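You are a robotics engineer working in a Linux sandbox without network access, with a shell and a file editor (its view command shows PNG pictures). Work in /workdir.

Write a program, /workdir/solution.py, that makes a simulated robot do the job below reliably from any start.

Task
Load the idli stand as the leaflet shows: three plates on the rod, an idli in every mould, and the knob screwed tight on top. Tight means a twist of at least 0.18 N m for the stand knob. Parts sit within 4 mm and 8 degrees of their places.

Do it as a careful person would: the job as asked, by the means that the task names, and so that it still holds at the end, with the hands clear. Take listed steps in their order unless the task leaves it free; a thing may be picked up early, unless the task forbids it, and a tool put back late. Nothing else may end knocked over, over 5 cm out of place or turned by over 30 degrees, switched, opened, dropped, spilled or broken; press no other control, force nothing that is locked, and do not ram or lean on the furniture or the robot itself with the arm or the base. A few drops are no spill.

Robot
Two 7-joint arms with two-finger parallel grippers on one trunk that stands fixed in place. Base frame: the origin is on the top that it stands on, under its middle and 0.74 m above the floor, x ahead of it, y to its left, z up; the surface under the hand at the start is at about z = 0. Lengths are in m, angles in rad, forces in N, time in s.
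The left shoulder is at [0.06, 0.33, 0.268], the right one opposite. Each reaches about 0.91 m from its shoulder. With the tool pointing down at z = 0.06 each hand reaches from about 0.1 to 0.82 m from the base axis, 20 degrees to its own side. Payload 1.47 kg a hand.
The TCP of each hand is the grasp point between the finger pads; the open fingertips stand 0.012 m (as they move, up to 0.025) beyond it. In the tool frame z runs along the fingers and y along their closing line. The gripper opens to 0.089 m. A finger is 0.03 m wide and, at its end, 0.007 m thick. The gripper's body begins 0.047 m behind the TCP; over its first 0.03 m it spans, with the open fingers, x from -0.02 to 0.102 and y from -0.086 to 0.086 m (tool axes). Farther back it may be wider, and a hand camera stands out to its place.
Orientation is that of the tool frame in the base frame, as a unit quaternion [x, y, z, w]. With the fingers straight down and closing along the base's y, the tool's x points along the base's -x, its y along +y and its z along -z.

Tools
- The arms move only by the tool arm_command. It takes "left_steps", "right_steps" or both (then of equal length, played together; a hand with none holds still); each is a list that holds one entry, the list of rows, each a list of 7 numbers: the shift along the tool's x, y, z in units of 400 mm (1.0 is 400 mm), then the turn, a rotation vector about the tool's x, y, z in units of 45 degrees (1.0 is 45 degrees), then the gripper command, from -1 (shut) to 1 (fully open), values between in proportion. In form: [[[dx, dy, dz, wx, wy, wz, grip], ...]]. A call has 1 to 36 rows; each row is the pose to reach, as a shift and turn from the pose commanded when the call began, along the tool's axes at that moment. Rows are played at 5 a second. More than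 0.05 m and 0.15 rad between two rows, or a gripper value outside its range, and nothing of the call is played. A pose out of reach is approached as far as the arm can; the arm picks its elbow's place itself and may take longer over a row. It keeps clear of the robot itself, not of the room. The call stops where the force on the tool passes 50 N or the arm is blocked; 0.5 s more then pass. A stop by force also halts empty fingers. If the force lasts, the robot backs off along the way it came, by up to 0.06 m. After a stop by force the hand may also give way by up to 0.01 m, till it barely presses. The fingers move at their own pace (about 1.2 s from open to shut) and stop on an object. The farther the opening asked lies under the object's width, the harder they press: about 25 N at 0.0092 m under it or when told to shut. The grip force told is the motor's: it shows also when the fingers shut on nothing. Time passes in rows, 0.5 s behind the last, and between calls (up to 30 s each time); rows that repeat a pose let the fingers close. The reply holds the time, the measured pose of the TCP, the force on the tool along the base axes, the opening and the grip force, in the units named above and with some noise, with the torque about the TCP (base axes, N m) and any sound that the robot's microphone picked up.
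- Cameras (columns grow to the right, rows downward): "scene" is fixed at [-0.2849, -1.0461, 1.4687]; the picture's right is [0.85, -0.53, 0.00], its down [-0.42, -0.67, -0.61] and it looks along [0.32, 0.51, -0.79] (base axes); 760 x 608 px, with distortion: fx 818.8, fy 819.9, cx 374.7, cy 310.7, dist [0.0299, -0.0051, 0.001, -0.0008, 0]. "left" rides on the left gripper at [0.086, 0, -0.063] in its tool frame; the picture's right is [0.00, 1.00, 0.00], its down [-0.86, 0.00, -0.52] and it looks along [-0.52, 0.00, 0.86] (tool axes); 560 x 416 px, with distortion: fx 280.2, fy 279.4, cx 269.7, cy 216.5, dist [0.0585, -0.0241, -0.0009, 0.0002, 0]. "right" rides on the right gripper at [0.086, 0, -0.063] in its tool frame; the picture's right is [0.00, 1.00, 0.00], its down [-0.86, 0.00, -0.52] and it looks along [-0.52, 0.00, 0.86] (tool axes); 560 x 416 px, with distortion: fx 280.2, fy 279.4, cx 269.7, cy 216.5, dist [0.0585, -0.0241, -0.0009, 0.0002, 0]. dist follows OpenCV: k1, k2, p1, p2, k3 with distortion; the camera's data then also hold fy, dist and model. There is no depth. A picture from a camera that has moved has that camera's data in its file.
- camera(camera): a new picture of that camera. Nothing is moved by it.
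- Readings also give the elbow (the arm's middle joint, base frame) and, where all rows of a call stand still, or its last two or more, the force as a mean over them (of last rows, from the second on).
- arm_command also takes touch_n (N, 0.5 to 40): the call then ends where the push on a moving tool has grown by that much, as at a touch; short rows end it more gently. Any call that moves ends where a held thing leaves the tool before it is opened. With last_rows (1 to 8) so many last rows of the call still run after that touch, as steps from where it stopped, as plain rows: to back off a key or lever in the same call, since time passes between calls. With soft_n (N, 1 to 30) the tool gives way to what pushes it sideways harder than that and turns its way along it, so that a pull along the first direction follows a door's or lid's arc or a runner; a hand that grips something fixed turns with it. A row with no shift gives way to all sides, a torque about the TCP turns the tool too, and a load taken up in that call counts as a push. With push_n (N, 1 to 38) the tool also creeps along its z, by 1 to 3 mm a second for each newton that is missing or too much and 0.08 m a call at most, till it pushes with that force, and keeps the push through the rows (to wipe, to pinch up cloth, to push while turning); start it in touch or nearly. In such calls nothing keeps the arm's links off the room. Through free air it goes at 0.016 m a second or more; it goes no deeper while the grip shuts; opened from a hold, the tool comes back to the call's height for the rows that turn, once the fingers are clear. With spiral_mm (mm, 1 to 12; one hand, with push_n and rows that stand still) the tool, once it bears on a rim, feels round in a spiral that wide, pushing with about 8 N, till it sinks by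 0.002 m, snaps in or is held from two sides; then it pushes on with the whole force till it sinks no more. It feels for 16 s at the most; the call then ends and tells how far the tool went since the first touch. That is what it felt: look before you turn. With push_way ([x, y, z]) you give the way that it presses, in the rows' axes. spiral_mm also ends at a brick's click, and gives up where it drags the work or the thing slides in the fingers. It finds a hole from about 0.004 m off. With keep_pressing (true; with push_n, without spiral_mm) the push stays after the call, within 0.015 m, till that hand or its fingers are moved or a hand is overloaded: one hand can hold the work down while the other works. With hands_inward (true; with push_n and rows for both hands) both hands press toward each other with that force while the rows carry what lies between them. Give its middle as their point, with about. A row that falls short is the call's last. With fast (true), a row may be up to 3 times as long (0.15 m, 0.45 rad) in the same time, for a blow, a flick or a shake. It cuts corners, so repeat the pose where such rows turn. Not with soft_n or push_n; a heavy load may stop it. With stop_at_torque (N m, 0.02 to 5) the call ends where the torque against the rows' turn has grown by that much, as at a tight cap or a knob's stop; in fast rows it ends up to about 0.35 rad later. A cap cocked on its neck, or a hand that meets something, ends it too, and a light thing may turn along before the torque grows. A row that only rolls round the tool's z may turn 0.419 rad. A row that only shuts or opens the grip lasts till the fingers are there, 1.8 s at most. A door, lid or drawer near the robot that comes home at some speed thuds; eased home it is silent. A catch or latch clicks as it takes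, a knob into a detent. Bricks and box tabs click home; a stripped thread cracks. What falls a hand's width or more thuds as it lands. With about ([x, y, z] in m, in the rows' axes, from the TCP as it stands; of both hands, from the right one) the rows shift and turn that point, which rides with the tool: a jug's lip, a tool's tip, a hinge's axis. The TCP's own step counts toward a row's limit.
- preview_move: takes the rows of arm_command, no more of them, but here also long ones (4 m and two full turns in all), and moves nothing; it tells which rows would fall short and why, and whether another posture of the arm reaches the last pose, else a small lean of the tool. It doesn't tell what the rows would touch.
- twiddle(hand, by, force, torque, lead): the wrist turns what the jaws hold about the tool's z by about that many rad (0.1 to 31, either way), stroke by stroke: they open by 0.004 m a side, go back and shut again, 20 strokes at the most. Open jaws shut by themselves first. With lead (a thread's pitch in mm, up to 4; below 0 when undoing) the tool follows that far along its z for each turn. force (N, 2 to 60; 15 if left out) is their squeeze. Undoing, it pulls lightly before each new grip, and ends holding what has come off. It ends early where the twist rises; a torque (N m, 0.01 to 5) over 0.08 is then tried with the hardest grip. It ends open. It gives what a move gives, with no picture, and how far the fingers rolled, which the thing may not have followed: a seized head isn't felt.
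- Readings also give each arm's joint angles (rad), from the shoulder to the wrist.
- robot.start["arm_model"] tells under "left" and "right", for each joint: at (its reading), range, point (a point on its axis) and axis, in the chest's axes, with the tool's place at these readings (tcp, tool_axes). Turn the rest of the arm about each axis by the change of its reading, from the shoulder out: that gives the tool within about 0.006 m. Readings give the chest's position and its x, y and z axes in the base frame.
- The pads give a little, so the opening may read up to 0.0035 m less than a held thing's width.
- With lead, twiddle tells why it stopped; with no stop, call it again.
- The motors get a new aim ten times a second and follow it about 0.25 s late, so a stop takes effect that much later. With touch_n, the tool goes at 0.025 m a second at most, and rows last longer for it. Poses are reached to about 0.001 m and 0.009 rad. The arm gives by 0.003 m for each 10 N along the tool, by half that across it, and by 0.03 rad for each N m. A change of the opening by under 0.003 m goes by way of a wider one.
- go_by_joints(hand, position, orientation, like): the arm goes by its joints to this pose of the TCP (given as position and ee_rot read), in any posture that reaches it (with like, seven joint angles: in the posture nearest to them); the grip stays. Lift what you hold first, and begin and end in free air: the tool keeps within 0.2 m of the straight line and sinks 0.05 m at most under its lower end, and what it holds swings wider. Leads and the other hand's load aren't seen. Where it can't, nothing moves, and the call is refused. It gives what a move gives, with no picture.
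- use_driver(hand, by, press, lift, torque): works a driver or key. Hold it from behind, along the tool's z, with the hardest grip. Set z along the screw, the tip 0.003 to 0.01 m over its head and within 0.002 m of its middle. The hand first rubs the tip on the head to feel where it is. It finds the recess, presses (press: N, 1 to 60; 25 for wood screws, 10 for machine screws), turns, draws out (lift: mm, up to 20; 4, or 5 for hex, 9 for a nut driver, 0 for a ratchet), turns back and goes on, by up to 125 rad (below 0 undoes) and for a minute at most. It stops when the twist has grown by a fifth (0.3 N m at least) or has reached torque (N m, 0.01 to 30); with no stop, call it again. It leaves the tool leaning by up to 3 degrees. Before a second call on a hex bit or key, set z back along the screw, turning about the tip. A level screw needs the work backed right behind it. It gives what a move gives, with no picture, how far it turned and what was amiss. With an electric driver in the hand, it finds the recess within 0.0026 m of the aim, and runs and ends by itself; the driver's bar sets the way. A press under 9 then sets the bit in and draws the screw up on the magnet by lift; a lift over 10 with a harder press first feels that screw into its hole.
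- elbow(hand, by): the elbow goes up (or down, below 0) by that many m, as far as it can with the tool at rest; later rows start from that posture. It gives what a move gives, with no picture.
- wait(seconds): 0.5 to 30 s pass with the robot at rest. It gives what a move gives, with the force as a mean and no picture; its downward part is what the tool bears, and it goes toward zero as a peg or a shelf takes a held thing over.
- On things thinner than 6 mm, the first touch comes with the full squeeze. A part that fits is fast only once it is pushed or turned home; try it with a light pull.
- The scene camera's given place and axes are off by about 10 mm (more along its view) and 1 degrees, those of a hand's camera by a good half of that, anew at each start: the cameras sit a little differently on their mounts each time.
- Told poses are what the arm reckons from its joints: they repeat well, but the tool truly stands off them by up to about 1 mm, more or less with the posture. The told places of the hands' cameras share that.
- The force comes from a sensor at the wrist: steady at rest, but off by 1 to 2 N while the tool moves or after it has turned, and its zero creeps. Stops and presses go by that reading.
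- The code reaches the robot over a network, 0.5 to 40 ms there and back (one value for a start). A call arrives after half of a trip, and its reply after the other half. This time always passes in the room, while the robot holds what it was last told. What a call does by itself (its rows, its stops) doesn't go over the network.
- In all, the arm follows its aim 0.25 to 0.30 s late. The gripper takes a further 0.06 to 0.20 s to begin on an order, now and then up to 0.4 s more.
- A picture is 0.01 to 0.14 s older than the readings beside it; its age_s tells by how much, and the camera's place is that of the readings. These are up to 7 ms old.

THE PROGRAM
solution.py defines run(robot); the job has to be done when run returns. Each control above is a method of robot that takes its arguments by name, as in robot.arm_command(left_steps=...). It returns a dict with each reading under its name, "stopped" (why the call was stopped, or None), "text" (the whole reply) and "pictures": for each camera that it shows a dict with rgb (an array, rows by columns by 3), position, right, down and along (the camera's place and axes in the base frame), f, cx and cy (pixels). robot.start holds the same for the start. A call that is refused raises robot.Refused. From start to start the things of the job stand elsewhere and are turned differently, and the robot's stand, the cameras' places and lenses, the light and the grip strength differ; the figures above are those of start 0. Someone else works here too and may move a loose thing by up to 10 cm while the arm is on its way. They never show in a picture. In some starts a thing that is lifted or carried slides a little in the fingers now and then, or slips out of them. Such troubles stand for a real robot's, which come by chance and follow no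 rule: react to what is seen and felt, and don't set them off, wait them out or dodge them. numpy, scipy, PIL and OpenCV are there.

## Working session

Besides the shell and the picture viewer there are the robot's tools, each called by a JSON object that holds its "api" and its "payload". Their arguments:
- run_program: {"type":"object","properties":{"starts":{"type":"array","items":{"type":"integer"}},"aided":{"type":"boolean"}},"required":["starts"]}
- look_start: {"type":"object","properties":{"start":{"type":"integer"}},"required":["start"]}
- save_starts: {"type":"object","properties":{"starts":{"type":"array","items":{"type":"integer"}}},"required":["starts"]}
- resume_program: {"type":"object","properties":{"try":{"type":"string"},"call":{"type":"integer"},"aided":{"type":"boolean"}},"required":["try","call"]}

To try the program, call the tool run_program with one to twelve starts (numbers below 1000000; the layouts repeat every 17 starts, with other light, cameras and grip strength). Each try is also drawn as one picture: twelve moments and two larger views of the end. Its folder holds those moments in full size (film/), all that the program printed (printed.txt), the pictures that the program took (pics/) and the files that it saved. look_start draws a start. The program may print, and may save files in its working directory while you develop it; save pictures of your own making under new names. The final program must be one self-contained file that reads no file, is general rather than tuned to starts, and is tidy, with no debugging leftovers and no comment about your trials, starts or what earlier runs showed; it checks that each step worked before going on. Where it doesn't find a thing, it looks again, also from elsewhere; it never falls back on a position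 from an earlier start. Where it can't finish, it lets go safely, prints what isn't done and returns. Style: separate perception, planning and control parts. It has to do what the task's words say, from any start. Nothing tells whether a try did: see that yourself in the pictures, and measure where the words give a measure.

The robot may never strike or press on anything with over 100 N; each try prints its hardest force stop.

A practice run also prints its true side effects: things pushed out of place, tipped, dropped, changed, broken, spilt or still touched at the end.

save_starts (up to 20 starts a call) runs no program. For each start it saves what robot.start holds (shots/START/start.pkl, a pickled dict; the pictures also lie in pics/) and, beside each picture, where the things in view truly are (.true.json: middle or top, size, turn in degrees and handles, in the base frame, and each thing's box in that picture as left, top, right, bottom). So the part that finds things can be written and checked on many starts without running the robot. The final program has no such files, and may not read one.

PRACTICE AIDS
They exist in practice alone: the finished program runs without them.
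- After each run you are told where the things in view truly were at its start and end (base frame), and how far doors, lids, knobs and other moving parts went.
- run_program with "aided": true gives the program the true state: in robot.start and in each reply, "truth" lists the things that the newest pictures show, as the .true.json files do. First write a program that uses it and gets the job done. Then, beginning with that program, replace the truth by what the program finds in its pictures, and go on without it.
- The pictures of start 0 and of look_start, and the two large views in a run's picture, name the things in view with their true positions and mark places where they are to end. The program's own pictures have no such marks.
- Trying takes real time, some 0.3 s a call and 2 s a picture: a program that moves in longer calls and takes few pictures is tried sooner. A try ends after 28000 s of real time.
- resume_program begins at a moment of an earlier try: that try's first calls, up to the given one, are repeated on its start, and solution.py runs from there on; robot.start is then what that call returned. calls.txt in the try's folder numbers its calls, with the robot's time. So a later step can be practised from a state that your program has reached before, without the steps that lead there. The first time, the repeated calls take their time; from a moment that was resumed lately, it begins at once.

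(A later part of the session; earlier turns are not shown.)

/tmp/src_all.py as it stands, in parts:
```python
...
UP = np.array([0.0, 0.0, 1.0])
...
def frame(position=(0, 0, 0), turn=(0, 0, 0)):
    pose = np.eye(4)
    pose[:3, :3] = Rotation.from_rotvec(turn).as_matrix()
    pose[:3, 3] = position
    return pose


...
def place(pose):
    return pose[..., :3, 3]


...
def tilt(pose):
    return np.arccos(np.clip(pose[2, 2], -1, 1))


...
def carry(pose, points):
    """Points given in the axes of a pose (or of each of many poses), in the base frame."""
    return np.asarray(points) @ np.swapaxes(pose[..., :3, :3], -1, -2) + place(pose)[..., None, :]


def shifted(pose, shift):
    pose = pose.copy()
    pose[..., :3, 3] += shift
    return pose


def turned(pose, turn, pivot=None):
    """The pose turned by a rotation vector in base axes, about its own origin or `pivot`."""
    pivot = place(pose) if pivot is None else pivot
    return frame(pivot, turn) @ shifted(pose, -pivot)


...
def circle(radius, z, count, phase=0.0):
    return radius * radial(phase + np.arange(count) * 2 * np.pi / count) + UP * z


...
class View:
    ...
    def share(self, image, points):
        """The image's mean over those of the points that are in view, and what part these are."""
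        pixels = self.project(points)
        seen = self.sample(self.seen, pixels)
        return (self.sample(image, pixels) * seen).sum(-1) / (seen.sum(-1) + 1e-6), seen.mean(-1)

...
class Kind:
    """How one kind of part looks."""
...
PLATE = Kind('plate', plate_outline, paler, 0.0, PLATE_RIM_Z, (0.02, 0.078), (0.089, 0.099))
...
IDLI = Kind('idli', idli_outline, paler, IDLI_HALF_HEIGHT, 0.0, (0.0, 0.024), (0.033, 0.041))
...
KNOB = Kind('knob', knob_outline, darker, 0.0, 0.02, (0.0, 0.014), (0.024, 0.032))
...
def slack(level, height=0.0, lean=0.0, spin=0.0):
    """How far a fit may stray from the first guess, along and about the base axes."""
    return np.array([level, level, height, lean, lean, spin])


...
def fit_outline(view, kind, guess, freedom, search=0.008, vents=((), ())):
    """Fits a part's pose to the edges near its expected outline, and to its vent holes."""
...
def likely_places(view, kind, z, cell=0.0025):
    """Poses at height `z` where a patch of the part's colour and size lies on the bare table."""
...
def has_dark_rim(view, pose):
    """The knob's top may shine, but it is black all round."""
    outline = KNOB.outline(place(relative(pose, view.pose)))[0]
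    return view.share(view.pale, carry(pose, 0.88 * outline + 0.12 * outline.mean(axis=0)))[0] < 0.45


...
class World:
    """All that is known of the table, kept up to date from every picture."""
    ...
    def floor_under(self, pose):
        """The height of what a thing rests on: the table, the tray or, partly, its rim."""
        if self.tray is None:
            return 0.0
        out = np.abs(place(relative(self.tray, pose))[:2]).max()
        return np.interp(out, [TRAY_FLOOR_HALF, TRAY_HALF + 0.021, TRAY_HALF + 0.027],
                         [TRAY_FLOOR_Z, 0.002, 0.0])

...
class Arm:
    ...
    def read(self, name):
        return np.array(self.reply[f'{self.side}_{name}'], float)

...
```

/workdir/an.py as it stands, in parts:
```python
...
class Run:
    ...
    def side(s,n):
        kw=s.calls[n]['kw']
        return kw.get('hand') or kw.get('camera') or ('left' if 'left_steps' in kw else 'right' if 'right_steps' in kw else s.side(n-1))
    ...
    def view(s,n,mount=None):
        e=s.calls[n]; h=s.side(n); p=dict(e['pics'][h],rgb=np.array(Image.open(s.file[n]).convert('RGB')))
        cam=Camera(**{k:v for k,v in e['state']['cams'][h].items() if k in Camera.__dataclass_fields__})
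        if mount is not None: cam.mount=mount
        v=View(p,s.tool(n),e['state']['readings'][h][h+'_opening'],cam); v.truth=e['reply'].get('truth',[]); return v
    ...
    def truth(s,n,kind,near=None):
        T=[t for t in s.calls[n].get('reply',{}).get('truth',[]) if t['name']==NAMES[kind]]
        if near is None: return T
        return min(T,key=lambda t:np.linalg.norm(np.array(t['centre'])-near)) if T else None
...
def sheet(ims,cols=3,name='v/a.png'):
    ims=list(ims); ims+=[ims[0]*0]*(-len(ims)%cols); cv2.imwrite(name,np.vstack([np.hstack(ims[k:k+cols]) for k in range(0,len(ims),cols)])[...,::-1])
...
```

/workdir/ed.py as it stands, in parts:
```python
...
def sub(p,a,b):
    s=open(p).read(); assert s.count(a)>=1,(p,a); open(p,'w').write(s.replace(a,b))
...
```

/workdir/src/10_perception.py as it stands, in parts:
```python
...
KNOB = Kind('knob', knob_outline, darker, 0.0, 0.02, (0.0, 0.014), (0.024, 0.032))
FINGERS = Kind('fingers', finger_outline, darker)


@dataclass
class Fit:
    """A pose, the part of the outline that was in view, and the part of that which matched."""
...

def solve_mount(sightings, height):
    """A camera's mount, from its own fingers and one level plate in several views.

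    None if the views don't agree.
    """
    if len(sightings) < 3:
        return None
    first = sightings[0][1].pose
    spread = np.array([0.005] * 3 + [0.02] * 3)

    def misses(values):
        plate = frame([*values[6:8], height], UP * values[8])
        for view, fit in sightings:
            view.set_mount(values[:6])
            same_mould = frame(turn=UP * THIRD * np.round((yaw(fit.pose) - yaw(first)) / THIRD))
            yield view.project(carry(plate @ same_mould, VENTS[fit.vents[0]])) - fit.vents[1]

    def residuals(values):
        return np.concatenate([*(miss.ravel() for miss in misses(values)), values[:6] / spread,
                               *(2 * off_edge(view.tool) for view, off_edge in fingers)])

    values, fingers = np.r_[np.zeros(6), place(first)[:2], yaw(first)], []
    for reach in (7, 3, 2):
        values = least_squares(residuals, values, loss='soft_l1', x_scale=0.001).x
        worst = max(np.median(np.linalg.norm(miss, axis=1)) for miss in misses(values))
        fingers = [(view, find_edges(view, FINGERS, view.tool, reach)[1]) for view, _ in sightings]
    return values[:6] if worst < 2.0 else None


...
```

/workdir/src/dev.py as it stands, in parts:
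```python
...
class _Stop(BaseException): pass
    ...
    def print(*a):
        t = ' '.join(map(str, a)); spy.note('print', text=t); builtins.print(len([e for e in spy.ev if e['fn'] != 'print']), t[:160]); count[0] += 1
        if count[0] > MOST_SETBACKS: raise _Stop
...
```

```bash
cd /workdir && cat build.py && cat src/dev.py && cat x_drop.py && cat an.py && cat chk.py && python3 build.py && wc -l solution.py
```

```text
"""build.py [dev] [resume=RUN:CALL] [extra.py]"""
import glob,sys,pickle,base64
s=''.join(open(f).read() for f in sorted(glob.glob('/workdir/src/[0-9]*.py')))
if 'dev' in sys.argv: s+=open('/workdir/src/dev.py').read()
for a in sys.argv[1:]:
    if a.endswith('.py'): s+=open(a).read()
    if a.startswith('resume='):
        r,n=a[7:].split(':'); ev=[e for e in pickle.load(open(f'/workdir/runs/{r}/events.pkl','rb')) if e['fn']!='print']
        s+='RESUME=%r\n'%base64.b64encode(pickle.dumps((pickle.load(open('/workdir/shots/0/start.pkl','rb'))['arm_model'],ev[int(n)]['state'])))
compile(s,'solution.py','exec'); open('/workdir/solution.py','w').write(s); print(len(s.split('\n')),'lines')


# ---- development harness -------------------------------------------------------------------
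import pickle as _pk, sys as _sys, time as _tm, traceback as _tb
class _Spy:
    def __init__(s, robot):
        s._r, s.start, s.Refused, s.ev, s.job, s.cpu = robot, robot.start, robot.Refused, [], None, _tm.process_time()
    def state(s):
        j = s.job
        if j is None: return {}
        st, w = j.stand, j.world
        return dict(stand=None if st is None else (st.pose.copy(), list(st.turns), set(st.filled), st.has_knob, st.doubt),
                    things=[(t.kind.name, t.pose.copy(), t.doubt) for t in w.things], tray=w.tray, leaflet=w.leaflet, far=w.far_edge,
                    loads={a.side: (a.load.kind.name, a.load.hold.copy()) for a in j.arms if a.load},
                    cams={a.side: copy.copy(a.camera).__dict__ for a in j.arms}, readings={a.side: {k: v for k, v in a.reply.items() if k.startswith(a.side)} for a in j.arms})
    def note(s, fn, **kw):
        f, stack = _sys._getframe(2), []
        while f: stack.append(f.f_code.co_name); f = f.f_back
        stack = stack[:stack.index('run')][::-1] if 'run' in stack else []
        e = dict(fn=fn, stack=stack, state=s.state(), cpu=_tm.process_time() - s.cpu, **kw); s.ev.append(e); return e
    def __getattr__(s, name):
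        def call(**kw):
            e = s.note(name, kw=kw)
            try: r = getattr(s._r, name)(**kw)
            except s._r.Refused as x: e['refused'] = str(x); raise
            e['reply'] = {k: v for k, v in r.items() if k != 'pictures'}
            e['pics'] = {c: {k: v for k, v in p.items() if k != 'rgb'} for c, p in (r.get('pictures') or {}).items()}
            if len(s.ev) % 100 == 0: s.save()
            s.cpu = _tm.process_time()
            return r
        return call
    def save(s): _pk.dump(s.ev, open('events.pkl', 'wb'))
class _Stop(BaseException): pass
MOST_SETBACKS = 8
def run(robot):
    global print
    import builtins
    spy = _Spy(robot); count = [0]
    def print(*a):
        t = ' '.join(map(str, a)); spy.note('print', text=t); builtins.print(len([e for e in spy.ev if e['fn'] != 'print']), t[:160]); count[0] += 1
        if count[0] > MOST_SETBACKS: raise _Stop
    try:
        if 'RESUME' in globals():
            import base64; model, st = _pk.loads(base64.b64decode(RESUME)); spy.start = dict(robot.start, arm_model=model); spy.start['chest position'] = [0, 0, .2682]
            for h in st['readings']: spy.start.update({k: v for k, v in st['readings'][h].items() if k not in spy.start})
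        spy.job = j = Job(spy)
        if 'RESUME' in globals():
            w = j.world; w.tray, w.leaflet, w.far_edge = st['tray'], st['leaflet'], st['far']
            p, t, f, k, d = st['stand']; w.stand = Stand(p, d); w.stand.turns, w.stand.filled, w.stand.has_knob = t, f, k
            class FV:
                tool = None
                def doubt(s, p): return .002
            w.things = [Thing(globals()[k.upper()], p, FV()) for k, p, d in st['things']]
            for a in j.arms:
                a.camera = Camera(**st['cams'][a.side]); a.parked = gap(a.pose, post(a, *PARKING)) < .02
                if not a.parked: j.active = a
            j.get_bearings = lambda: j.look(j.active); j.calibrate_on_table = lambda: None
        if count[0] == 0: spy.job.clear_hands = (lambda f: lambda: None if count[0] > MOST_SETBACKS or _sys.exc_info()[0] else f())(spy.job.clear_hands)
        spy.job.run()
    except _Stop: pass
    except Exception: builtins.print(_tb.format_exc()[-900:])
    finally: spy.save()

def _drop_test(self):
    self.attempt('b', self.get_bearings); self.attempt('c', self.calibrate_on_table)
    rng = np.random.default_rng(int(abs(self.stand.pose[0, 3]) * 1e6))
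    for kind in (KNOB, PLATE):
        try:
            arm = self.fetch(kind, lambda: [frame(place(self.stand.pose) + UP * (ROD_TOP if kind is KNOB else HUB_HEIGHT))])
            self.look_at_load(arm)
            if kind is KNOB: goal = turned(shifted(arm.pose, UP * 0.13), rng.normal(0, 0.15, 3))
            else:
                idli = min(self.world.loose(IDLI), key=lambda t: abs(arm.kinematics.polar(t.pose)[0] - .42) + (gap(t.pose, self.stand.pose) < .17))
                goal = arm.load.tool_for(frame(place(idli.pose) + [*rng.normal(0, .035, 2), .17], UP * (yaw(arm.pose @ arm.load.hold) - arm.kinematics.polar(arm.pose)[2] + 1.5)))
            self.travel(arm, goal); arm.release()
            for d in (0.3, 0.2):
                self.travel(*self.planner.lookout([arm], place(goal) * [1, 1, 0], d), FULL_OPENING); self.look(arm)
        except Setback as s: print(s)
    self.survey(SURVEY, [self.active])
Job.run = _drop_test
"""python3 an.py RUN [first last]: list calls.  from an import *: R=Run('014_start105'); R.view(n), R.calls[n], R.truth(n,name)"""
from t_common import *
from PIL import Image
NAMES={'plate':'idli plate','idli':'frozen idli','knob':'stand knob','foot':'idli stand foot'}
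class Run:
    def __init__(s,name):
        s.dir=sorted(glob.glob(f'/workdir/runs/*{name}'))[-1]; s.ev=pickle.load(open(s.dir+'/events.pkl','rb'))
        s.calls={}; s.prints={}; n=0
        for e in s.ev:
            if e['fn']=='print': s.prints.setdefault(n,[]).append(e['text'])
            else: n+=1; s.calls[n]=e; e['n']=n
        s.N=n; files=sorted((f for f in glob.glob(s.dir+'/pics/*.png') if not os.path.basename(f).startswith('000')),key=lambda f:int(os.path.basename(f).split('_')[0]))
        s.cams=[k for k,e in s.calls.items() if e['fn']=='camera']; s.file=dict(zip(s.cams,files))
    def side(s,n):
        kw=s.calls[n]['kw']
        return kw.get('hand') or kw.get('camera') or ('left' if 'left_steps' in kw else 'right' if 'right_steps' in kw else s.side(n-1))
    def tool(s,n,after=True):
        e=s.calls[n]; h=s.side(n); r=e['reply'] if after and h+'_position' in e.get('reply',{}) else e['state']['readings'][h]
        return frame(r[h+'_position'],Rotation.from_quat(r[h+'_ee_rot']).as_rotvec())
    def view(s,n,mount=None):
        e=s.calls[n]; h=s.side(n); p=dict(e['pics'][h],rgb=np.array(Image.open(s.file[n]).convert('RGB')))
        cam=Camera(**{k:v for k,v in e['state']['cams'][h].items() if k in Camera.__dataclass_fields__})
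        if mount is not None: cam.mount=mount
        v=View(p,s.tool(n),e['state']['readings'][h][h+'_opening'],cam); v.truth=e['reply'].get('truth',[]); return v
    def after(s,n): return s.ev[min([i for i,e in enumerate(s.ev) if e.get('n')==n][0]+1,len(s.ev)-1)]['state']
    def stand(s,n):
        p,t,f,k,d=s.calls[n]['state']['stand']; st=Stand(p.copy(),d); st.turns,st.filled,st.has_knob=list(t),set(f),k; return st
    def truth(s,n,kind,near=None):
        T=[t for t in s.calls[n].get('reply',{}).get('truth',[]) if t['name']==NAMES[kind]]
        if near is None: return T
        return min(T,key=lambda t:np.linalg.norm(np.array(t['centre'])-near)) if T else None
    def line(s,n,joints=False):
        e=s.calls[n]; h=s.side(n); r=e.get('reply',{}); st=[x for x in e['stack'] if x not in ('attempt','_call','_play','follow','call','picture','glide','<genexpr>','__enter__','__exit__')]
        o=f"{n} {h[0].upper()} {'/'.join(st[-2:])}"
        if e['fn']=='camera': return o+' PIC'
        if 'refused' in e: return o+' REFUSED '+e['refused']
        T=s.tool(n); f=lambda a,k=1,d=0:','.join(f'{x*k:.{d}f}' for x in a)
        o+=f" t{r['time_s']:.0f} p{f(place(T),1e3,1)} h{np.degrees(np.arctan2(T[0,1],-T[1,1])):.0f}/{np.degrees(np.arcsin(-T[2,0])):.0f} o{r[h+'_opening']*1e3:.1f} F{f(r[h+'_contact_force'])} Mz{r[h+'_moment'][2]:.2f}"
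        if joints: o+=' q'+f(r[h+'_joint angles'],1,2)
        if r.get('stopped'): o+=' STOP '+('touch' if 'force on the tool changed' in r['stopped'] else r['stopped'][-110:])
        return o
    def show(s,a,b,joints=False):
        for n in range(a,min(b,s.N)+1):
            print(s.line(n,joints))
            for t in s.prints.get(n,[]): print('   >>',t[:150])
def sheet(ims,cols=3,name='v/a.png'):
    ims=list(ims); ims+=[ims[0]*0]*(-len(ims)%cols); cv2.imwrite(name,np.vstack([np.hstack(ims[k:k+cols]) for k in range(0,len(ims),cols)])[...,::-1])
if __name__=='__main__':
    R=Run(sys.argv[1]); R.show(int(sys.argv[2]),int(sys.argv[3]),len(sys.argv)>4)
def job_at(R,n):
    """the program's state just before call n"""
    class FV:
        tool=None
        def __init__(s,d): s.d=d
        def doubt(s,p): return s.d
    class FR: start=pickle.load(open('shots/0/start.pkl','rb'))
    j=Job(FR); st=R.calls[n]['state']; w=j.world; w.tray,w.leaflet,w.far_edge=st['tray'],st['leaflet'],st['far']; w.stand=R.stand(n)
    w.things=[Thing(globals()[k.upper()],p,FV(d)) for k,p,d in st['things']]
    for a in j.arms:
        a.reply=st['readings'][a.side]; a.camera=Camera(**st['cams'][a.side]); a.parked=gap(a.pose,post(a,*PARKING))<.02; a.asked_opening=a.opening
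        if not a.parked: j.active=a
        if a.side in st['loads']: k,h=st['loads'][a.side]; a.load=Load(globals()[k.upper()],h,a.pose@h)
    return j
"""idli offsets/tilts (truth at each inspection of a full plate), feel tries, plate turns"""
from an import *
for name in sys.argv[1:]:
    R=Run(name); o={}; 
    for n in R.cams:
        if R.calls[n]['stack'][-2]=='inspect' and n<R.N and len(R.stand(n+1).filled)==3:
            st=R.stand(n+1); P=R.truth(n,'plate',place(st.top)+UP*.019); seats=carry(frame(np.array(P['centre'])-UP*.019,UP*np.radians(P['yaw']+30)),SEATS)
            T=[R.truth(n,'idli',s) for s in seats]; o[len(st.turns)]=' '.join(f"{np.linalg.norm(t['centre']-s)*1e3:.1f}/{t['tilt']}" for t,s in zip(T,seats))
    feel=[sum(1 for e in R.calls.values() if 'feel_for_rod' in e['stack'] and 'lower' in e['stack'] and k in e['stack']) for k in('add_plate','add_knob')]
    print(name,' | '.join(o.values()),'feel',feel,'turns',np.degrees(np.array(R.stand(R.N).turns)-LEAFLET_TURNS[:len(R.stand(R.N).turns)]),'cpu',round(sum(e['cpu'] for e in R.ev)),round(max(e['cpu'] for e in R.ev),1))
1989 lines
1988 solution.py
```

{"api": "run_program", "payload": {"starts": [135,136,137,138]}}

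```text
start 135: the program ran to its end; ended at 725 s after 378 calls; force stops 0; side effects: none; picture: runs/022_start135/film.png
truly, at the start (base frame, m): idli stand foot middle [0.289, -0.002, 0.072], turned -86.0 degrees; idli plate middle [0.195, 0.191, 0.019], turned -93.0 degrees; frozen idli middle [0.189, -0.405, 0.013], turned 94.0 degrees; frozen idli middle [0.29, -0.29, 0.017], turned -90.0 degrees; frozen idli middle [0.467, -0.127, 0.013], turned -101.0 degrees; idli plate middle [0.499, 0.189, 0.019], turned -42.0 degrees; frozen idli middle [0.161, -0.096, 0.013], turned -116.0 degrees; frozen idli middle [0.371, -0.474, 0.013], turned -75.0 degrees; frozen idli middle [0.143, -0.245, 0.013], turned 41.0 degrees; idli plate middle [0.387, 0.464, 0.019], turned 146.0 degrees; frozen idli middle [0.515, -0.039, 0.013], turned -179.0 degrees; frozen idli middle [0.297, -0.124, 0.013], turned 72.0 degrees; frozen idli middle [0.514, -0.309, 0.015], turned 27.0 degrees; stand knob middle [0.41, 0.026, 0.015], turned -53.0 degrees; steel tray middle [0.368, -0.29, 0.005], turned -90.0 degrees; idli stand leaflet middle [0.662, -0.15, 0.133], turned -90.0 degrees
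truly, at the end (base frame, m): idli stand foot middle [0.29, 0.002, 0.072], turned -88.0 degrees; idli plate middle [0.29, 0.001, 0.115], turned -88.0 degrees; frozen idli middle [0.312, 0.044, 0.112], turned -179.0 degrees; idli plate middle [0.291, 0.002, 0.039], turned -89.0 degrees; frozen idli middle [0.243, -0.001, 0.112], turned 23.0 degrees; idli plate middle [0.29, 0.001, 0.077], turned 91.0 degrees; frozen idli middle [0.337, 0.003, 0.074], turned 163.0 degrees; frozen idli middle [0.315, -0.038, 0.036], turned -95.0 degrees; frozen idli middle [0.315, -0.04, 0.112], turned 128.0 degrees; stand knob middle [0.29, 0.002, 0.149], turned -96.0 degrees
The knob has taken 0.27 N m.
The stand is loaded and its knob is tight.

start 136: the program ran to its end; ended at 801 s after 428 calls; force stops 0; side effects: none; picture: runs/022_start136/film.png
truly, at the start (base frame, m): idli stand foot middle [0.268, -0.02, 0.072], turned -90.0 degrees; idli plate middle [0.208, 0.181, 0.019], turned -87.0 degrees; frozen idli middle [0.303, -0.144, 0.015], turned -125.0 degrees; frozen idli middle [0.222, -0.345, 0.017], turned -17.0 degrees; frozen idli middle [0.121, -0.448, 0.013], turned -23.0 degrees; idli plate middle [0.501, 0.182, 0.019], turned -34.0 degrees; frozen idli middle [0.402, -0.497, 0.013], turned -97.0 degrees; frozen idli middle [0.282, -0.486, 0.013], turned 162.0 degrees; idli plate middle [0.332, 0.44, 0.019], turned 45.0 degrees; frozen idli middle [0.268, -0.246, 0.017], turned 95.0 degrees; frozen idli middle [0.358, -0.252, 0.017], turned -118.0 degrees; frozen idli middle [0.396, -0.368, 0.017], turned -90.0 degrees; stand knob middle [0.426, -0.086, 0.015], turned -158.0 degrees; idli stand leaflet middle [0.603, -0.164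, 0.133], turned -92.0 degrees; steel tray middle [0.318, -0.29, 0.005], turned -90.0 degrees
truly, at the end (base frame, m): idli stand foot middle [0.269, -0.022, 0.072], turned -92.0 degrees; idli plate middle [0.269, -0.023, 0.115], turned -91.0 degrees; frozen idli middle [0.222, -0.021, 0.112], turned -99.0 degrees; frozen idli middle [0.247, 0.021, 0.074], turned 71.0 degrees; frozen idli middle [0.294, 0.018, 0.112], turned 96.0 degrees; idli plate middle [0.269, -0.022, 0.039], turned -92.0 degrees; frozen idli middle [0.223, -0.02, 0.036], turned -65.0 degrees; frozen idli middle [0.316, -0.023, 0.074], turned -141.0 degrees; idli plate middle [0.269, -0.022, 0.077], turned -32.0 degrees; frozen idli middle [0.244, -0.063, 0.074], turned 93.0 degrees; frozen idli middle [0.291, -0.063, 0.036], turned 44.0 degrees; frozen idli middle [0.292, -0.063, 0.112], turned -3.0 degrees; stand knob middle [0.269, -0.022, 0.149], turned 147.0 degrees
The knob has taken 0.25 N m.
The stand is loaded and its knob is tight.

start 137: the program ran to its end; ended at 820 s after 420 calls; force stops 0; side effects: none; picture: runs/022_start137/film.png
truly, at the start (base frame, m): idli stand foot middle [0.289, -0.169, 0.072], turned 96.0 degrees; idli plate middle [0.167, 0.077, 0.019], turned -107.0 degrees; frozen idli middle [0.182, -0.458, 0.013], turned 47.0 degrees; frozen idli middle [0.316, -0.435, 0.017], turned 0.0 degrees; frozen idli middle [0.44, -0.391, 0.017], turned 114.0 degrees; idli plate middle [0.483, 0.119, 0.019], turned -83.0 degrees; frozen idli middle [0.3, -0.303, 0.017], turned 130.0 degrees; frozen idli middle [0.224, -0.569, 0.013], turned 141.0 degrees; idli plate middle [0.471, 0.337, 0.019], turned -90.0 degrees; frozen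 idli middle [0.446, -0.312, 0.017], turned -90.0 degrees; frozen idli middle [0.421, -0.172, 0.013], turned -89.0 degrees; frozen idli middle [0.443, -0.605, 0.013], turned 112.0 degrees; stand knob middle [0.507, -0.205, 0.015], turned 17.0 degrees; steel tray middle [0.368, -0.39, 0.005], turned -90.0 degrees; idli stand leaflet middle [0.674, -0.253, 0.133], turned -91.0 degrees
truly, at the end (base frame, m): idli stand foot middle [0.291, -0.168, 0.072], turned 93.0 degrees; idli plate middle [0.291, -0.168, 0.077], turned -87.0 degrees; frozen idli middle [0.244, -0.169, 0.074], turned -120.0 degrees; frozen idli middle [0.317, -0.207, 0.074], turned -174.0 degrees; idli plate middle [0.291, -0.168, 0.039], turned -147.0 degrees; frozen idli middle [0.338, -0.166, 0.112], turned 173.0 degrees; frozen idli middle [0.268, -0.209, 0.112], turned 130.0 degrees; frozen idli middle [0.27, -0.209, 0.036], turned 139.0 degrees; idli plate middle [0.29, -0.168, 0.115], turned -148.0 degrees; frozen idli middle [0.267, -0.128, 0.112], turned -46.0 degrees; frozen idli middle [0.337, -0.165, 0.036], turned 118.0 degrees; stand knob middle [0.291, -0.168, 0.149], turned -10.0 degrees; star die middle [0.318, 0.84, 0.026], turned -90.0 degrees; parts holder middle [0.358, 0.84, 0.02], turned -90.0 degrees; three hole die middle [0.308, 0.965, 0.029], turned -90.0 degrees; die holder middle [0.338, 0.965, 0.009], turned -90.0 degrees
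plate 2: the plate does not show in the hand
The knob has taken 0.30 N m.
The stand is loaded and its knob is tight.

start 138: the program ran to its end; ended at 1393 s after 693 calls; force stops 0; side effects: none; picture: runs/022_start138/film.png
truly, at the start (base frame, m): idli stand foot middle [0.18, 0.037, 0.072], turned 144.0 degrees; idli plate middle [0.248, 0.24, 0.019], turned -81.0 degrees; frozen idli middle [0.126, -0.2, 0.013], turned -70.0 degrees; frozen idli middle [0.186, -0.328, 0.015], turned 49.0 degrees; frozen idli middle [0.217, -0.418, 0.013], turned -165.0 degrees; idli plate middle [0.556, 0.323, 0.019], turned -147.0 degrees; frozen idli middle [0.381, -0.012, 0.013], turned -44.0 degrees; frozen idli middle [0.267, -0.214, 0.017], turned -90.0 degrees; frozen idli middle [0.33, -0.293, 0.017], turned -87.0 degrees; frozen idli middle [0.434, -0.431, 0.013], turned -22.0 degrees; frozen idli middle [0.404, -0.211, 0.017], turned -87.0 degrees; frozen idli middle [0.408, -0.289, 0.017], turned -87.0 degrees; stand knob middle [0.393, 0.084, 0.015], turned 7.0 degrees; idli stand leaflet middle [0.616, -0.101, 0.133], turned -89.0 degrees; steel tray middle [0.327, -0.215, 0.005], turned -87.0 degrees
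truly, at the end (base frame, m): idli stand foot middle [0.181, 0.036, 0.072], turned 144.0 degrees; idli plate middle [0.181, 0.036, 0.077], turned -156.0 degrees; frozen idli middle [0.209, 0.076, 0.112], turned -55.0 degrees; frozen idli middle [0.186, -0.328, 0.015], turned 50.0 degrees; frozen idli middle [0.228, 0.03, 0.074], turned -120.0 degrees; idli plate middle [0.182, 0.036, 0.039], turned 144.0 degrees; frozen idli middle [0.135, 0.041, 0.036], turned -135.0 degrees; frozen idli middle [0.153, -0.002, 0.074], turned -147.0 degrees; idli plate middle [0.181, 0.036, 0.115], turned 25.0 degrees; frozen idli middle [0.2, -0.007, 0.036], turned 112.0 degrees; frozen idli middle [0.134, 0.041, 0.112], turned -13.0 degrees; stand knob middle [0.393, 0.084, 0.015], turned 7.0 degrees
idli 3 of plate 3: no idli is found where it was seen before
idli 3 of plate 3: no idli is found where it was seen before
idli 3 of plate 3: no idli is found where it was seen before
idli 3 of plate 3: no idli is found where it was seen before
idli 3 of plate 3: no idli is found where it was seen before
idli 3 of plate 3: no idli is found where it was seen before
Not done: idli 3 of plate 3, putting the knob on, tightening the knob.
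```

```bash
cd /workdir && ls runs/022_start138/ && ls runs/022_start138/pics | wc -l && ls runs/022_start138/pics | tail -8 && cat runs/022_start138/pics/$(ls runs/022_start138/pics | grep json | tail -1) && tail -12 runs/022_start138/calls.txt | cut -c1-200; cat t_common.py; cat t17.py
```

```text
calls.txt
film
film.png
pics
printed.txt
solution.py
416
740_right.json
740_right.png
743_right.json
743_right.png
747_right.json
747_right.png
750_right.json
750_right.png
{"position": [0.1865, -0.3261, 0.3151], "right": [-0.9651, 0.2616, 0.0025], "down": [0.2608, 0.9611, 0.0904], "along": [0.0213, 0.0879, -0.9959], "f": 280.2, "cx": 269.7, "cy": 216.5, "fy": 279.4, "dist": [0.0585, -0.0241, -0.0009, 0.0002, 0], "model": "radial", "age_s": 0.02}682 1371.5 s arm_command
683 1373.1 s elbow
684 1373.1 s camera
685 1379.4 s arm_command
686 1380.5 s arm_command
687 1381.5 s elbow
688 1381.5 s camera
689 1385.3 s arm_command
690 1386.6 s elbow
691 1386.6 s camera
692 1391.5 s arm_command
693 1393.1 s elbow
import pickle,glob,numpy as np,cv2,time,sys,os
from vu import grid
np.set_printoptions(precision=2,suppress=True,linewidth=200)
def load_src(*names):
    return '\n'.join(open(f).read() for f in sorted(glob.glob('/workdir/src/[0-9]*.py')) if not names or os.path.basename(f)[:2] in names)
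exec(compile(load_src(),'/tmp/src_all.py','exec')); open('/tmp/src_all.py','w').write(load_src())
RC=Rotation.from_matrix(np.array([[0,1,0],[-0.856,0,-0.517],[-0.517,0,0.856]]).T).as_matrix()
def old_view(path,cam=None,opening=None):
    d=pickle.load(open(path,'rb')); h,p=list(d['pictures'].items())[0]
    if 'reading' in d:
        r=d['reading']; tool=frame(r[h+'_position'],Rotation.from_quat(r[h+'_ee_rot']).as_rotvec()); opening=r[h+'_opening']
    else:
        R=np.array([p['right'],p['down'],p['along']]).T@RC.T; tool=frame(p['position']-R@CAMERA_PLACE,Rotation.from_matrix(R).as_rotvec())
    v=View(p,tool,opening,cam or Camera()); v.truth=d.get('truth',[]); return v
def draw(v,items=(),scale=1,mask=True):
    im=v.rgb.copy()
    if mask: im[...,2]+=50*(1-v.seen)
    im=cv2.resize(np.clip(im,0,255).astype(np.uint8),None,fx=scale,fy=scale,interpolation=cv2.INTER_CUBIC)
    for kind,f,*txt in items:
        pose=f.pose if isinstance(f,Fit) else f
        pts,_=kind.outline(place(relative(pose,v.pose))); uv=(v.project(carry(pose,pts))+.5)*scale-.5
        for u in uv: cv2.circle(im,tuple(int(round(x)) for x in u),0 if scale==1 else 1,(255,0,0),-1)
        if isinstance(f,Fit):
            for u in f.vents[1]: cv2.circle(im,tuple(int(round((x+.5)*scale-.5)) for x in u),3*scale,(0,0,255),1)
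            cv2.putText(im,f'{kind.name[0]} {f.in_view:.2f} {f.match:.2f}'+''.join(txt),tuple(int(x) for x in uv.mean(0)-[35,0]),0,0.4,(255,0,255))
    return im
"""phantom / wrong things in the world model"""
from an import *
for name in sys.argv[1:]:
    R=Run(name); seen=set(); o=[]
    for n in R.cams:
        for k,p,d in R.after(n)['things']:
            key=(k,tuple(place(p)))
            if key in seen: continue
            seen.add(key); c=place(p)+UP*{'plate':.019,'idli':0,'knob':.015}[k]
            T=[t for m in range(max(n-40,1),min(n+2,R.N)) for t in R.truth(m,k)]; e=min([np.linalg.norm(t['centre']-c) for t in T]+[1])
            if e>1.5*d+.003:
                last=max(m for m in range(n,R.N) if any((kk,tuple(place(pp)))==key for kk,pp,_ in R.calls[m+1]['state']['things']))
                o.append(f'{n}-{last}:{k}({c[0]:.2f},{c[1]:.2f})e{e*1e3:.0f}d{d*1e3:.0f}')
    print(name,' '.join(o))
```

```bash
cd /workdir && cat > /tmp/a.py <<'E'
from an import *
import json
fs=sorted(glob.glob('runs/022_start138/pics/*_right.png'),key=lambda f:int(os.path.basename(f).split('_')[0]))[-6:]
sheet([np.array(Image.open(f).convert('RGB')) for f in fs]); print(fs)
E
python3 -c "import sys; sys.path.insert(0,'.'); exec(open('/tmp/a.py').read())"
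```

```text
['runs/022_start138/pics/733_right.png', 'runs/022_start138/pics/736_right.png', 'runs/022_start138/pics/740_right.png', 'runs/022_start138/pics/743_right.png', 'runs/022_start138/pics/747_right.png', 'runs/022_start138/pics/750_right.png']
```

View /workdir/v/a.png

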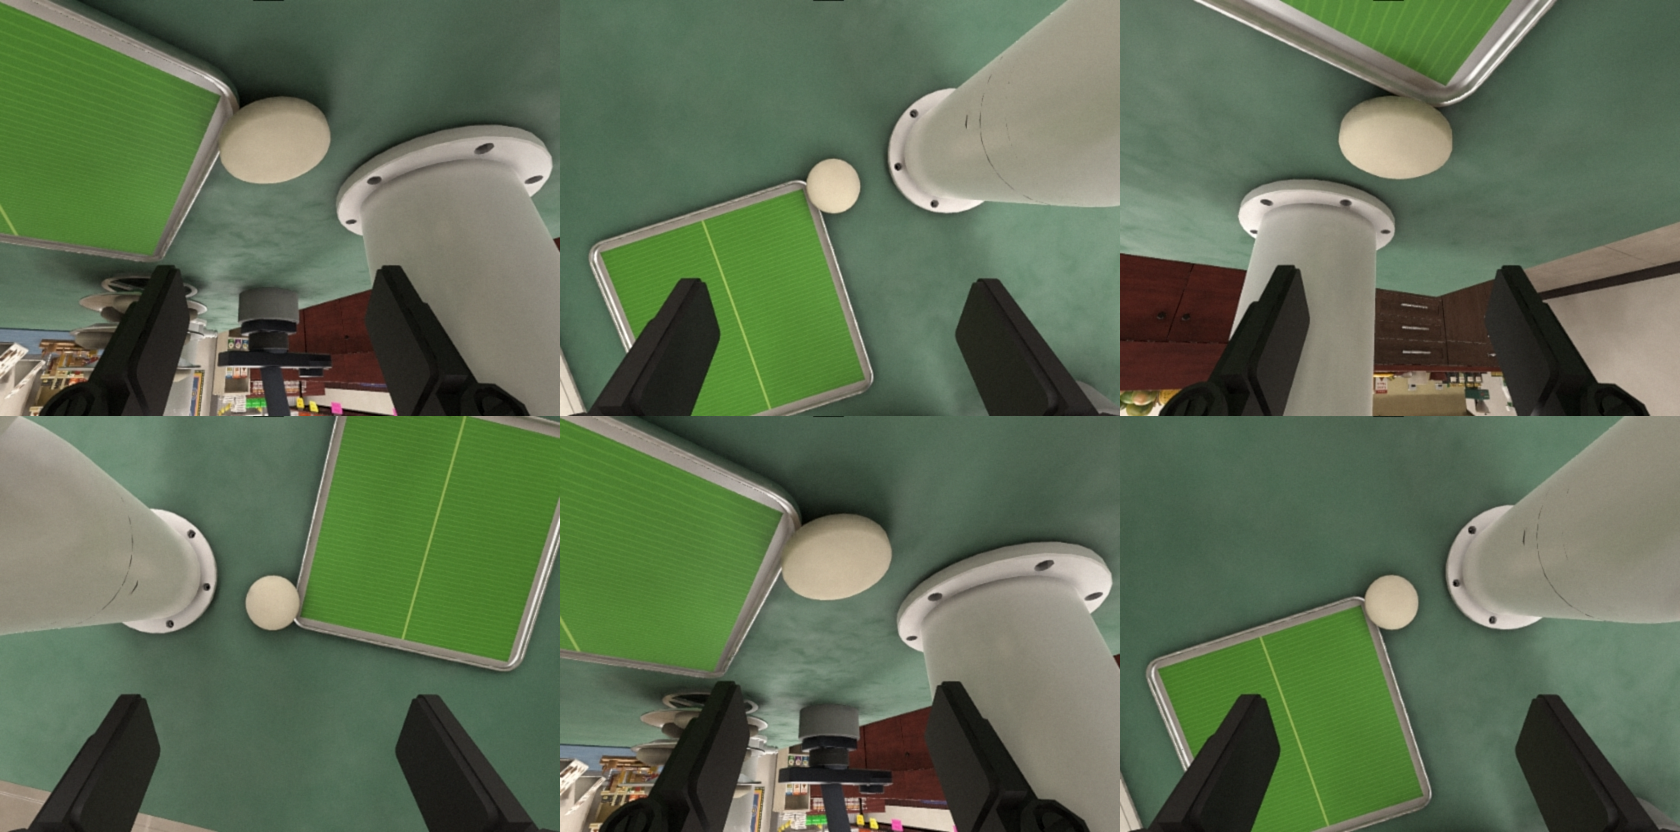

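```bash
cd /workdir && ls runs | tr '\n' ' ' && cat > t23.py <<'E'
"""level vs leaning fit for loose idlis that truly lean"""
from an import *
for name in sys.argv[1:]:
    R=Run(name)
    for n in R.cams:
        e=R.calls[n]
        if not e['state']['cams'][R.side(n)].get('calibrated') or 'fetch' not in e['stack']: continue
        T=[t for t in R.truth(n,'idli') if t['tilt']>3 and t['centre'][2]<.03]
        if not T: continue
        v=R.view(n); w=World(); w.tray=e['state']['tray']
        for t in T:
            c=np.array(t['centre']); d=np.linalg.norm(c-place(v.pose))
            G=[g for g in likely_places(v,IDLI,IDLI.rest_z) if np.linalg.norm((place(g)-c)[:2])<.02]
            if not G:
                if d<.17: print(name,n,'no guess',round(d,2))
                continue
            g=shifted(G[0],UP*w.floor_under(G[0]))
            a=fit_outline(v,IDLI,g,slack(.02)); o=f"{name[-3:]} {n} d{d:.2f} t{t['tilt']} | L {a.in_view:.2f} {a.match:.2f} {(place(a.pose)-c)*1e3}"
            for h in (.002,):
                b=fit_outline(v,IDLI,a.pose,slack(.02,h,.15),.004); o+=f" | {b.match:.2f} {(place(b.pose)-c)*1e3} t{np.degrees(tilt(b.pose)):.0f}"
            print(o)
E
python3 t23.py 020_start{116,122,126,130,131,132,133,134} | head -70
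```

```text
002_start0 003_start0 004_start0 005_start0 006_start0 007_start0 008_start0 009_start0 012_start57 012_start58 012_start59 012_start60 012_start61 012_start62 013_start58 013_start60 013_start62 013_start63 013_start65 013_start67 014_start105 014_start108 015_start105 016_start102 016_start103 016_start106 016_start109 017_start0 018_start104 018_start107 018_start110 018_start111 018_start112 018_start113 018_start114 018_start115 019_start116 019_start117 019_start118 019_start119 019_start122 019_start126 019_start129 019_start130 020_start116 020_start122 020_start126 020_start130 020_start131 020_start132 020_start133 020_start134 021_start0 021_start1 021_start10 021_start12 021_start3 021_start5 021_start8 021_start9 022_start135 022_start136 022_start137 022_start138 116 104 d0.25 t11 | L 0.56 0.64 [-0.34 -4.05 -0.28] | 0.74 [ 0.35 -4.24 -0.71] t7
116 161 d0.31 t11 | L 1.00 0.50 [ 1.34  1.82 -2.5 ] | 1.00 [ 0.88  2.09 -1.05] t11
116 245 d0.17 t11 | L 1.00 0.59 [-0.24 -1.45 -0.35] | 0.94 [-0.31  0.27 -0.39] t12
116 247 d0.29 t11 | L 1.00 0.97 [-0.65  0.26 -0.44] | 1.00 [-0.68  0.59 -0.63] t1
116 250 d0.19 t11 | L 1.00 0.72 [-0.16 -0.11 -0.38] | 1.00 [-0.11 -0.48 -0.68] t9
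122 163 d0.18 t4 | L 1.00 0.98 [-0.64  0.6  -0.5 ] | 0.98 [-0.46  0.45 -0.14] t4
122 180 d0.24 t9 | L 0.52 0.67 [-0.62 -0.34  0.75] | 0.79 [-0.66 -0.07  0.6 ] t7
122 244 d0.23 t9 | L 1.00 0.34 [-0.4   0.19  0.28] | 0.91 [-0.43  0.13 -0.31] t9
122 335 d0.19 t9 | L 0.52 0.36 [-1.97 -2.06  0.75] | 0.34 [-1.59 -1.06  0.7 ] t9
122 354 d0.18 t9 | L 1.00 0.59 [-3.11 -0.17  0.64] | 0.94 [-0.04  0.07 -0.03] t9
122 356 d0.31 t9 | L 1.00 0.83 [-0.93  0.19  0.42] | 0.84 [-0.82  0.22 -0.33] t2
122 361 d0.17 t9 | L 1.00 0.64 [-2.93 -0.31  0.57] | 0.97 [ 0.06 -0.12 -0.07] t9
122 363 d0.30 t9 | L 1.00 0.86 [-0.77  0.14  0.59] | 0.89 [ 0.1  -0.15 -0.2 ] t9
122 365 d0.18 t9 | L 1.00 0.78 [-0.21 -0.1   0.33] | 0.95 [-0.24 -0.05 -0.08] t9
020_start126 126 no guess 0.16
126 186 d0.19 t11 | L 1.00 0.50 [-2.26  0.52 -0.31] | 0.88 [-0.36  0.01 -0.57] t11
126 206 d0.25 t11 | L 0.50 0.72 [-2.08 -0.11 -2.15] | 1.00 [ 1.4   1.5  -2.22] t10
126 289 d0.18 t11 | L 1.00 0.59 [-1.75  0.34 -0.4 ] | 0.81 [-0.8  -0.22  0.95] t9
126 291 d0.30 t11 | L 1.00 0.80 [-0.53  0.42 -0.36] | 0.80 [-0.33  0.55 -0.65] t7
126 314 d0.18 t11 | L 1.00 0.75 [-0.62 -0.09 -0.39] | 0.95 [-0.56 -0.08 -0.13] t9
133 105 d0.16 t11 | L 0.47 0.83 [ 0.04 -0.38 -1.43] | 1.00 [-0.05 -0.38 -0.89] t8
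133 221 d0.18 t11 | L 1.00 0.47 [-0.11 -3.35 -0.45] | 0.97 [-0.37 -0.11 -1.29] t11
133 223 d0.30 t11 | L 1.00 0.66 [-0.41 -0.24 -0.48] | 0.98 [-0.46  0.52 -1.54] t12
133 301 d0.52 t11 | L 1.00 0.73 [-0.76 -1.85 -0.4 ] | 0.89 [-1.5   0.24 -1.15] t14
133 303 d0.17 t11 | L 1.00 0.66 [-0.07 -0.1  -0.4 ] | 0.98 [-0.07 -0.61 -0.99] t9
133 305 d0.30 t11 | L 1.00 0.95 [-0.27 -0.94 -0.39] | 0.97 [-0.26 -0.91 -0.59] t3
133 308 d0.18 t11 | L 1.00 0.52 [ 0.11 -0.8  -0.43] | 0.95 [-0.01  0.22 -0.45] t11
133 310 d0.30 t11 | L 1.00 0.98 [ 0.02 -0.06 -0.46] | 1.00 [ 0.02  0.3  -1.42] t2
133 312 d0.18 t11 | L 1.00 0.67 [ 0.17 -0.15 -0.31] | 0.98 [ 0.19 -0.52 -0.46] t9
133 314 d0.30 t11 | L 1.00 0.89 [ 0.32 -0.22 -0.46] | 0.91 [ 0.17 -0.26 -0.97] t7
133 316 d0.18 t11 | L 1.00 0.52 [ 0.51 -1.75 -0.44] | 0.77 [ 0.27 -0.47  0.43] t9
133 318 d0.30 t11 | L 1.00 0.95 [-0.1  0.1 -0.4] | 0.98 [-0.11 -0.01 -1.92] t1
133 320 d0.19 t11 | L 1.00 0.64 [ 0.31 -1.17 -0.37] | 0.97 [ 0.2  -0.05 -0.98] t10
133 322 d0.30 t11 | L 1.00 0.94 [ 0.11 -0.26 -0.44] | 0.98 [ 0.08  0.19 -1.45] t1
133 326 d0.16 t11 | L 1.00 0.42 [ 0.01 -2.69 -0.45] | 0.64 [-0.35 -3.46 -0.48] t5
133 328 d0.30 t11 | L 1.00 0.92 [-0.22 -0.47 -0.49] | 0.94 [-0.22 -0.14 -1.61] t10
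133 331 d0.19 t11 | L 1.00 0.62 [-0.11  0.55 -0.41] | 0.97 [-0.08  0.26 -1.22] t10
133 336 d0.30 t11 | L 1.00 0.97 [-0.24  0.06 -0.45] | 1.00 [-0.26  0.13 -1.41] t10
133 338 d0.17 t11 | L 1.00 0.56 [ 1.7  -1.65 -0.33] | 0.77 [ 1.55 -1.13  1.8 ] t9
133 341 d0.30 t11 | L 1.00 0.80 [-0.84 -1.07 -0.46] | 0.81 [-1.15 -0.64 -1.26] t9
133 361 d0.18 t11 | L 1.00 0.62 [ 0.4  -0.08 -0.45] | 0.98 [ 0.45 -0.03 -0.69] t10
133 363 d0.30 t11 | L 1.00 1.00 [ 0.2   0.36 -0.42] | 1.00 [ 0.19  0.08 -1.35] t1
133 365 d0.16 t11 | L 1.00 0.50 [ 0.14 -2.67 -0.27] | 0.70 [-0.34 -3.   -0.52] t5
133 367 d0.30 t11 | L 1.00 0.95 [-0.25 -0.26 -0.51] | 0.98 [-0.3   0.08 -1.55] t1
133 372 d0.18 t11 | L 1.00 0.59 [-0.97 -1.12 -0.4 ] | 0.94 [-0.04 -0.31 -1.23] t10
133 374 d0.30 t11 | L 1.00 1.00 [ 0.18 -0.72 -0.4 ] | 1.00 [ 0.3  -0.66 -0.85] t5
133 376 d0.17 t11 | L 1.00 0.50 [-0.12 -0.55 -0.3 ] | 1.00 [ 0.11 -0.8  -1.05] t10
133 378 d0.30 t11 | L 1.00 1.00 [-0.09 -0.8  -0.41] | 1.00 [-0.04 -0.8  -0.92] t4
133 381 d0.19 t11 | L 1.00 0.64 [ 0.3  -1.98 -0.33] | 0.86 [-0.45 -0.49 -0.76] t9
133 384 d0.30 t11 | L 1.00 0.69 [-0.41 -1.35 -0.47] | 0.92 [-0.85  0.41 -1.44] t15
133 386 d0.52 t11 | L 1.00 0.72 [-1.03 -2.07 -0.46] | 0.94 [-1.75 -0.01 -1.17] t14
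133 390 d0.19 t11 | L 1.00 0.98 [ 0.14 -0.66 -0.4 ] | 1.00 [ 0.22 -0.42 -1.02] t9
```

```bash
cd /workdir && cat ed.py && cat > /tmp/e.py <<'E'
from ed import *
sub(P,'''def solve_mount(sightings, height):''','''def fit_loose(view, kind, guess):
    """The pose of a part that lies about at the guess, level or leaning on something; or None."""
    def worth(fit):
        return fit.match if fit.in_view * fit.match > 0.55 else 0.0

    level = fit_outline(view, kind, guess, slack(0.02, view.height_doubt))
    pose = frame([*place(level.pose)[:2], place(guess)[2]])
    if view.calibrated and level.in_view > 0.55 and level.match < 0.85 and kind in LEANING:
        lean, rise, search = LEANING[kind]
        sight = place(view.pose) - place(guess)
        seeds = [turned(shifted(guess, sight * rise / sight[2]), turn) for turn in circle(lean, 0, 6)]
        best = max((fit_outline(view, kind, seed, slack(0.02, rise / 2 + 0.002, 0.1), search)
                    for seed in seeds), key=worth)
        if worth(best) > max(0.75, level.match + 0.1) and best.pose[2, 3] > pose[2, 3] - 0.004:
            return best.pose if kind is PLATE else frame(place(best.pose))
    return pose if worth(level) > 0.7 and (kind is not KNOB or has_dark_rim(view, pose)) else None


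def solve_mount(sightings, height):''')
sub(P,'''FINGERS = Kind('fingers', finger_outline, darker)
''','''FINGERS = Kind('fingers', finger_outline, darker)

# A part that rests on something with one side: its lean, its rise, and how far it seems to shift.
LEANING = {PLATE: (0.24, 0.013, 0.02), IDLI: (0.17, 0.0, 0.008)}
''')
E
PYTHONPATH=. python3 /tmp/e.py && cat > t23.py <<'E'
"""fit_loose on things that truly lean"""
from an import *
k=sys.argv[1]; K=globals()[k.upper()]; E=[]
for name in sys.argv[2:]:
    R=Run(name)
    for n in R.cams:
        e=R.calls[n]
        if not e['state']['cams'][R.side(n)].get('calibrated') or e['state']['loads'] or k=='idli' and 'fetch' not in e['stack']: continue
        T=[t for t in R.truth(n,k) if t['tilt']>3 and t['centre'][2]<(.03 if k=='idli' else .06)]
        if not T: continue
        v=R.view(n); w=World(); w.tray=e['state']['tray']
        for t in T:
            c=np.array(t['centre']); d=np.linalg.norm(c-place(v.pose))
            G=[g for g in likely_places(v,K,K.rest_z) if np.linalg.norm((place(g)-c)[:2])<K.body[1]]
            iv=v.share(v.seen,c+circle(K.body[1],0,24))[1]
            if iv<.6: continue
            if not G: print(name[-3:],n,'no guess',round(d,2),round(iv,2)); continue
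            t0=time.time(); p=fit_loose(v,K,shifted(G[0],UP*w.floor_under(G[0]))); t0=time.time()-t0
            err=None if p is None else (carry(p,[UP*(.019 if k=='plate' else 0)])[0]-c)*1e3
            if err is None or np.abs(err).max()>1.8 or k=='plate': print(name[-3:],n,f"d{d:.2f} iv{iv:.2f} t{t['tilt']}",err,None if p is None else round(np.degrees(tilt(p))),f'{t0:.2f}s')
            else: E.append(err)
print(len(E),'fine')
E
python3 t23.py idli 020_start{116,122,126,130,131,132,133,134} | head -40;  python3 t23.py plate 021_start{1,3,10,12}
```

```text
H,P,L,C,J,D=[f'/workdir/src/{n}.py' for n in ('00_head','10_perception','20_planning','30_control','40_job','dev')]
def sub(p,a,b):
    s=open(p).read(); assert s.count(a)>=1,(p,a); open(p,'w').write(s.replace(a,b))
def cut(p,a,b,new):
    s=open(p).read(); i=s.index(a); j=s.index(b,i); open(p,'w').write(s[:i]+new+s[j:])
116 161 d0.31 iv1.00 t11 [ 0.9   2.11 -1.05] 0 0.08s
116 196 no guess 0.57 1.0
133 226 no guess 0.57 1.0
133 384 d0.30 iv1.00 t11 [-0.87  0.5  -2.  ] 0 0.12s
45 fine
rt1 66 d0.27 iv1.00 t12 [ 0.12 -0.56  0.73] 12 0.28s
rt1 68 d0.22 iv1.00 t12 [-10.87  -4.81   1.08] 6 0.36s
rt1 70 d0.46 iv1.00 t12 [-0.12 -0.86  3.36] 13 0.12s
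rt1 72 d0.57 iv1.00 t12 [-0.3   2.28  4.49] 12 0.13s
rt1 75 d0.59 iv1.00 t12 [-2.21 -2.62  0.86] 12 0.12s
rt3 65 d0.26 iv1.00 t19 [-0.48 -0.28  1.13] 19 0.22s
rt3 67 d0.26 iv1.00 t19 [-0.7  -0.14  1.06] 19 0.24s
rt3 69 d0.63 iv0.62 t19 [0.86 2.8  2.8 ] 19 0.11s
rt3 72 d0.46 iv0.79 t19 [-1.52  0.65  1.74] 19 0.12s
t10 71 d0.48 iv1.00 t12 [-0.23  2.5   1.38] 12 0.13s
t12 69 d0.28 iv1.00 t11 [-8.13  1.71  1.83] 6 0.20s
t12 74 d0.18 iv1.00 t11 [-8.38  1.58  0.9 ] 3 0.34s
t12 78 d0.55 iv0.88 t11 [1.71 1.29 4.42] 12 0.10s
t12 80 d0.77 iv0.62 t11 [-0.58  7.56  6.16] 11 0.13s
t12 82 d0.48 iv1.00 t11 [-11.57  -4.27   0.53] 27 0.16s
0 fine
```

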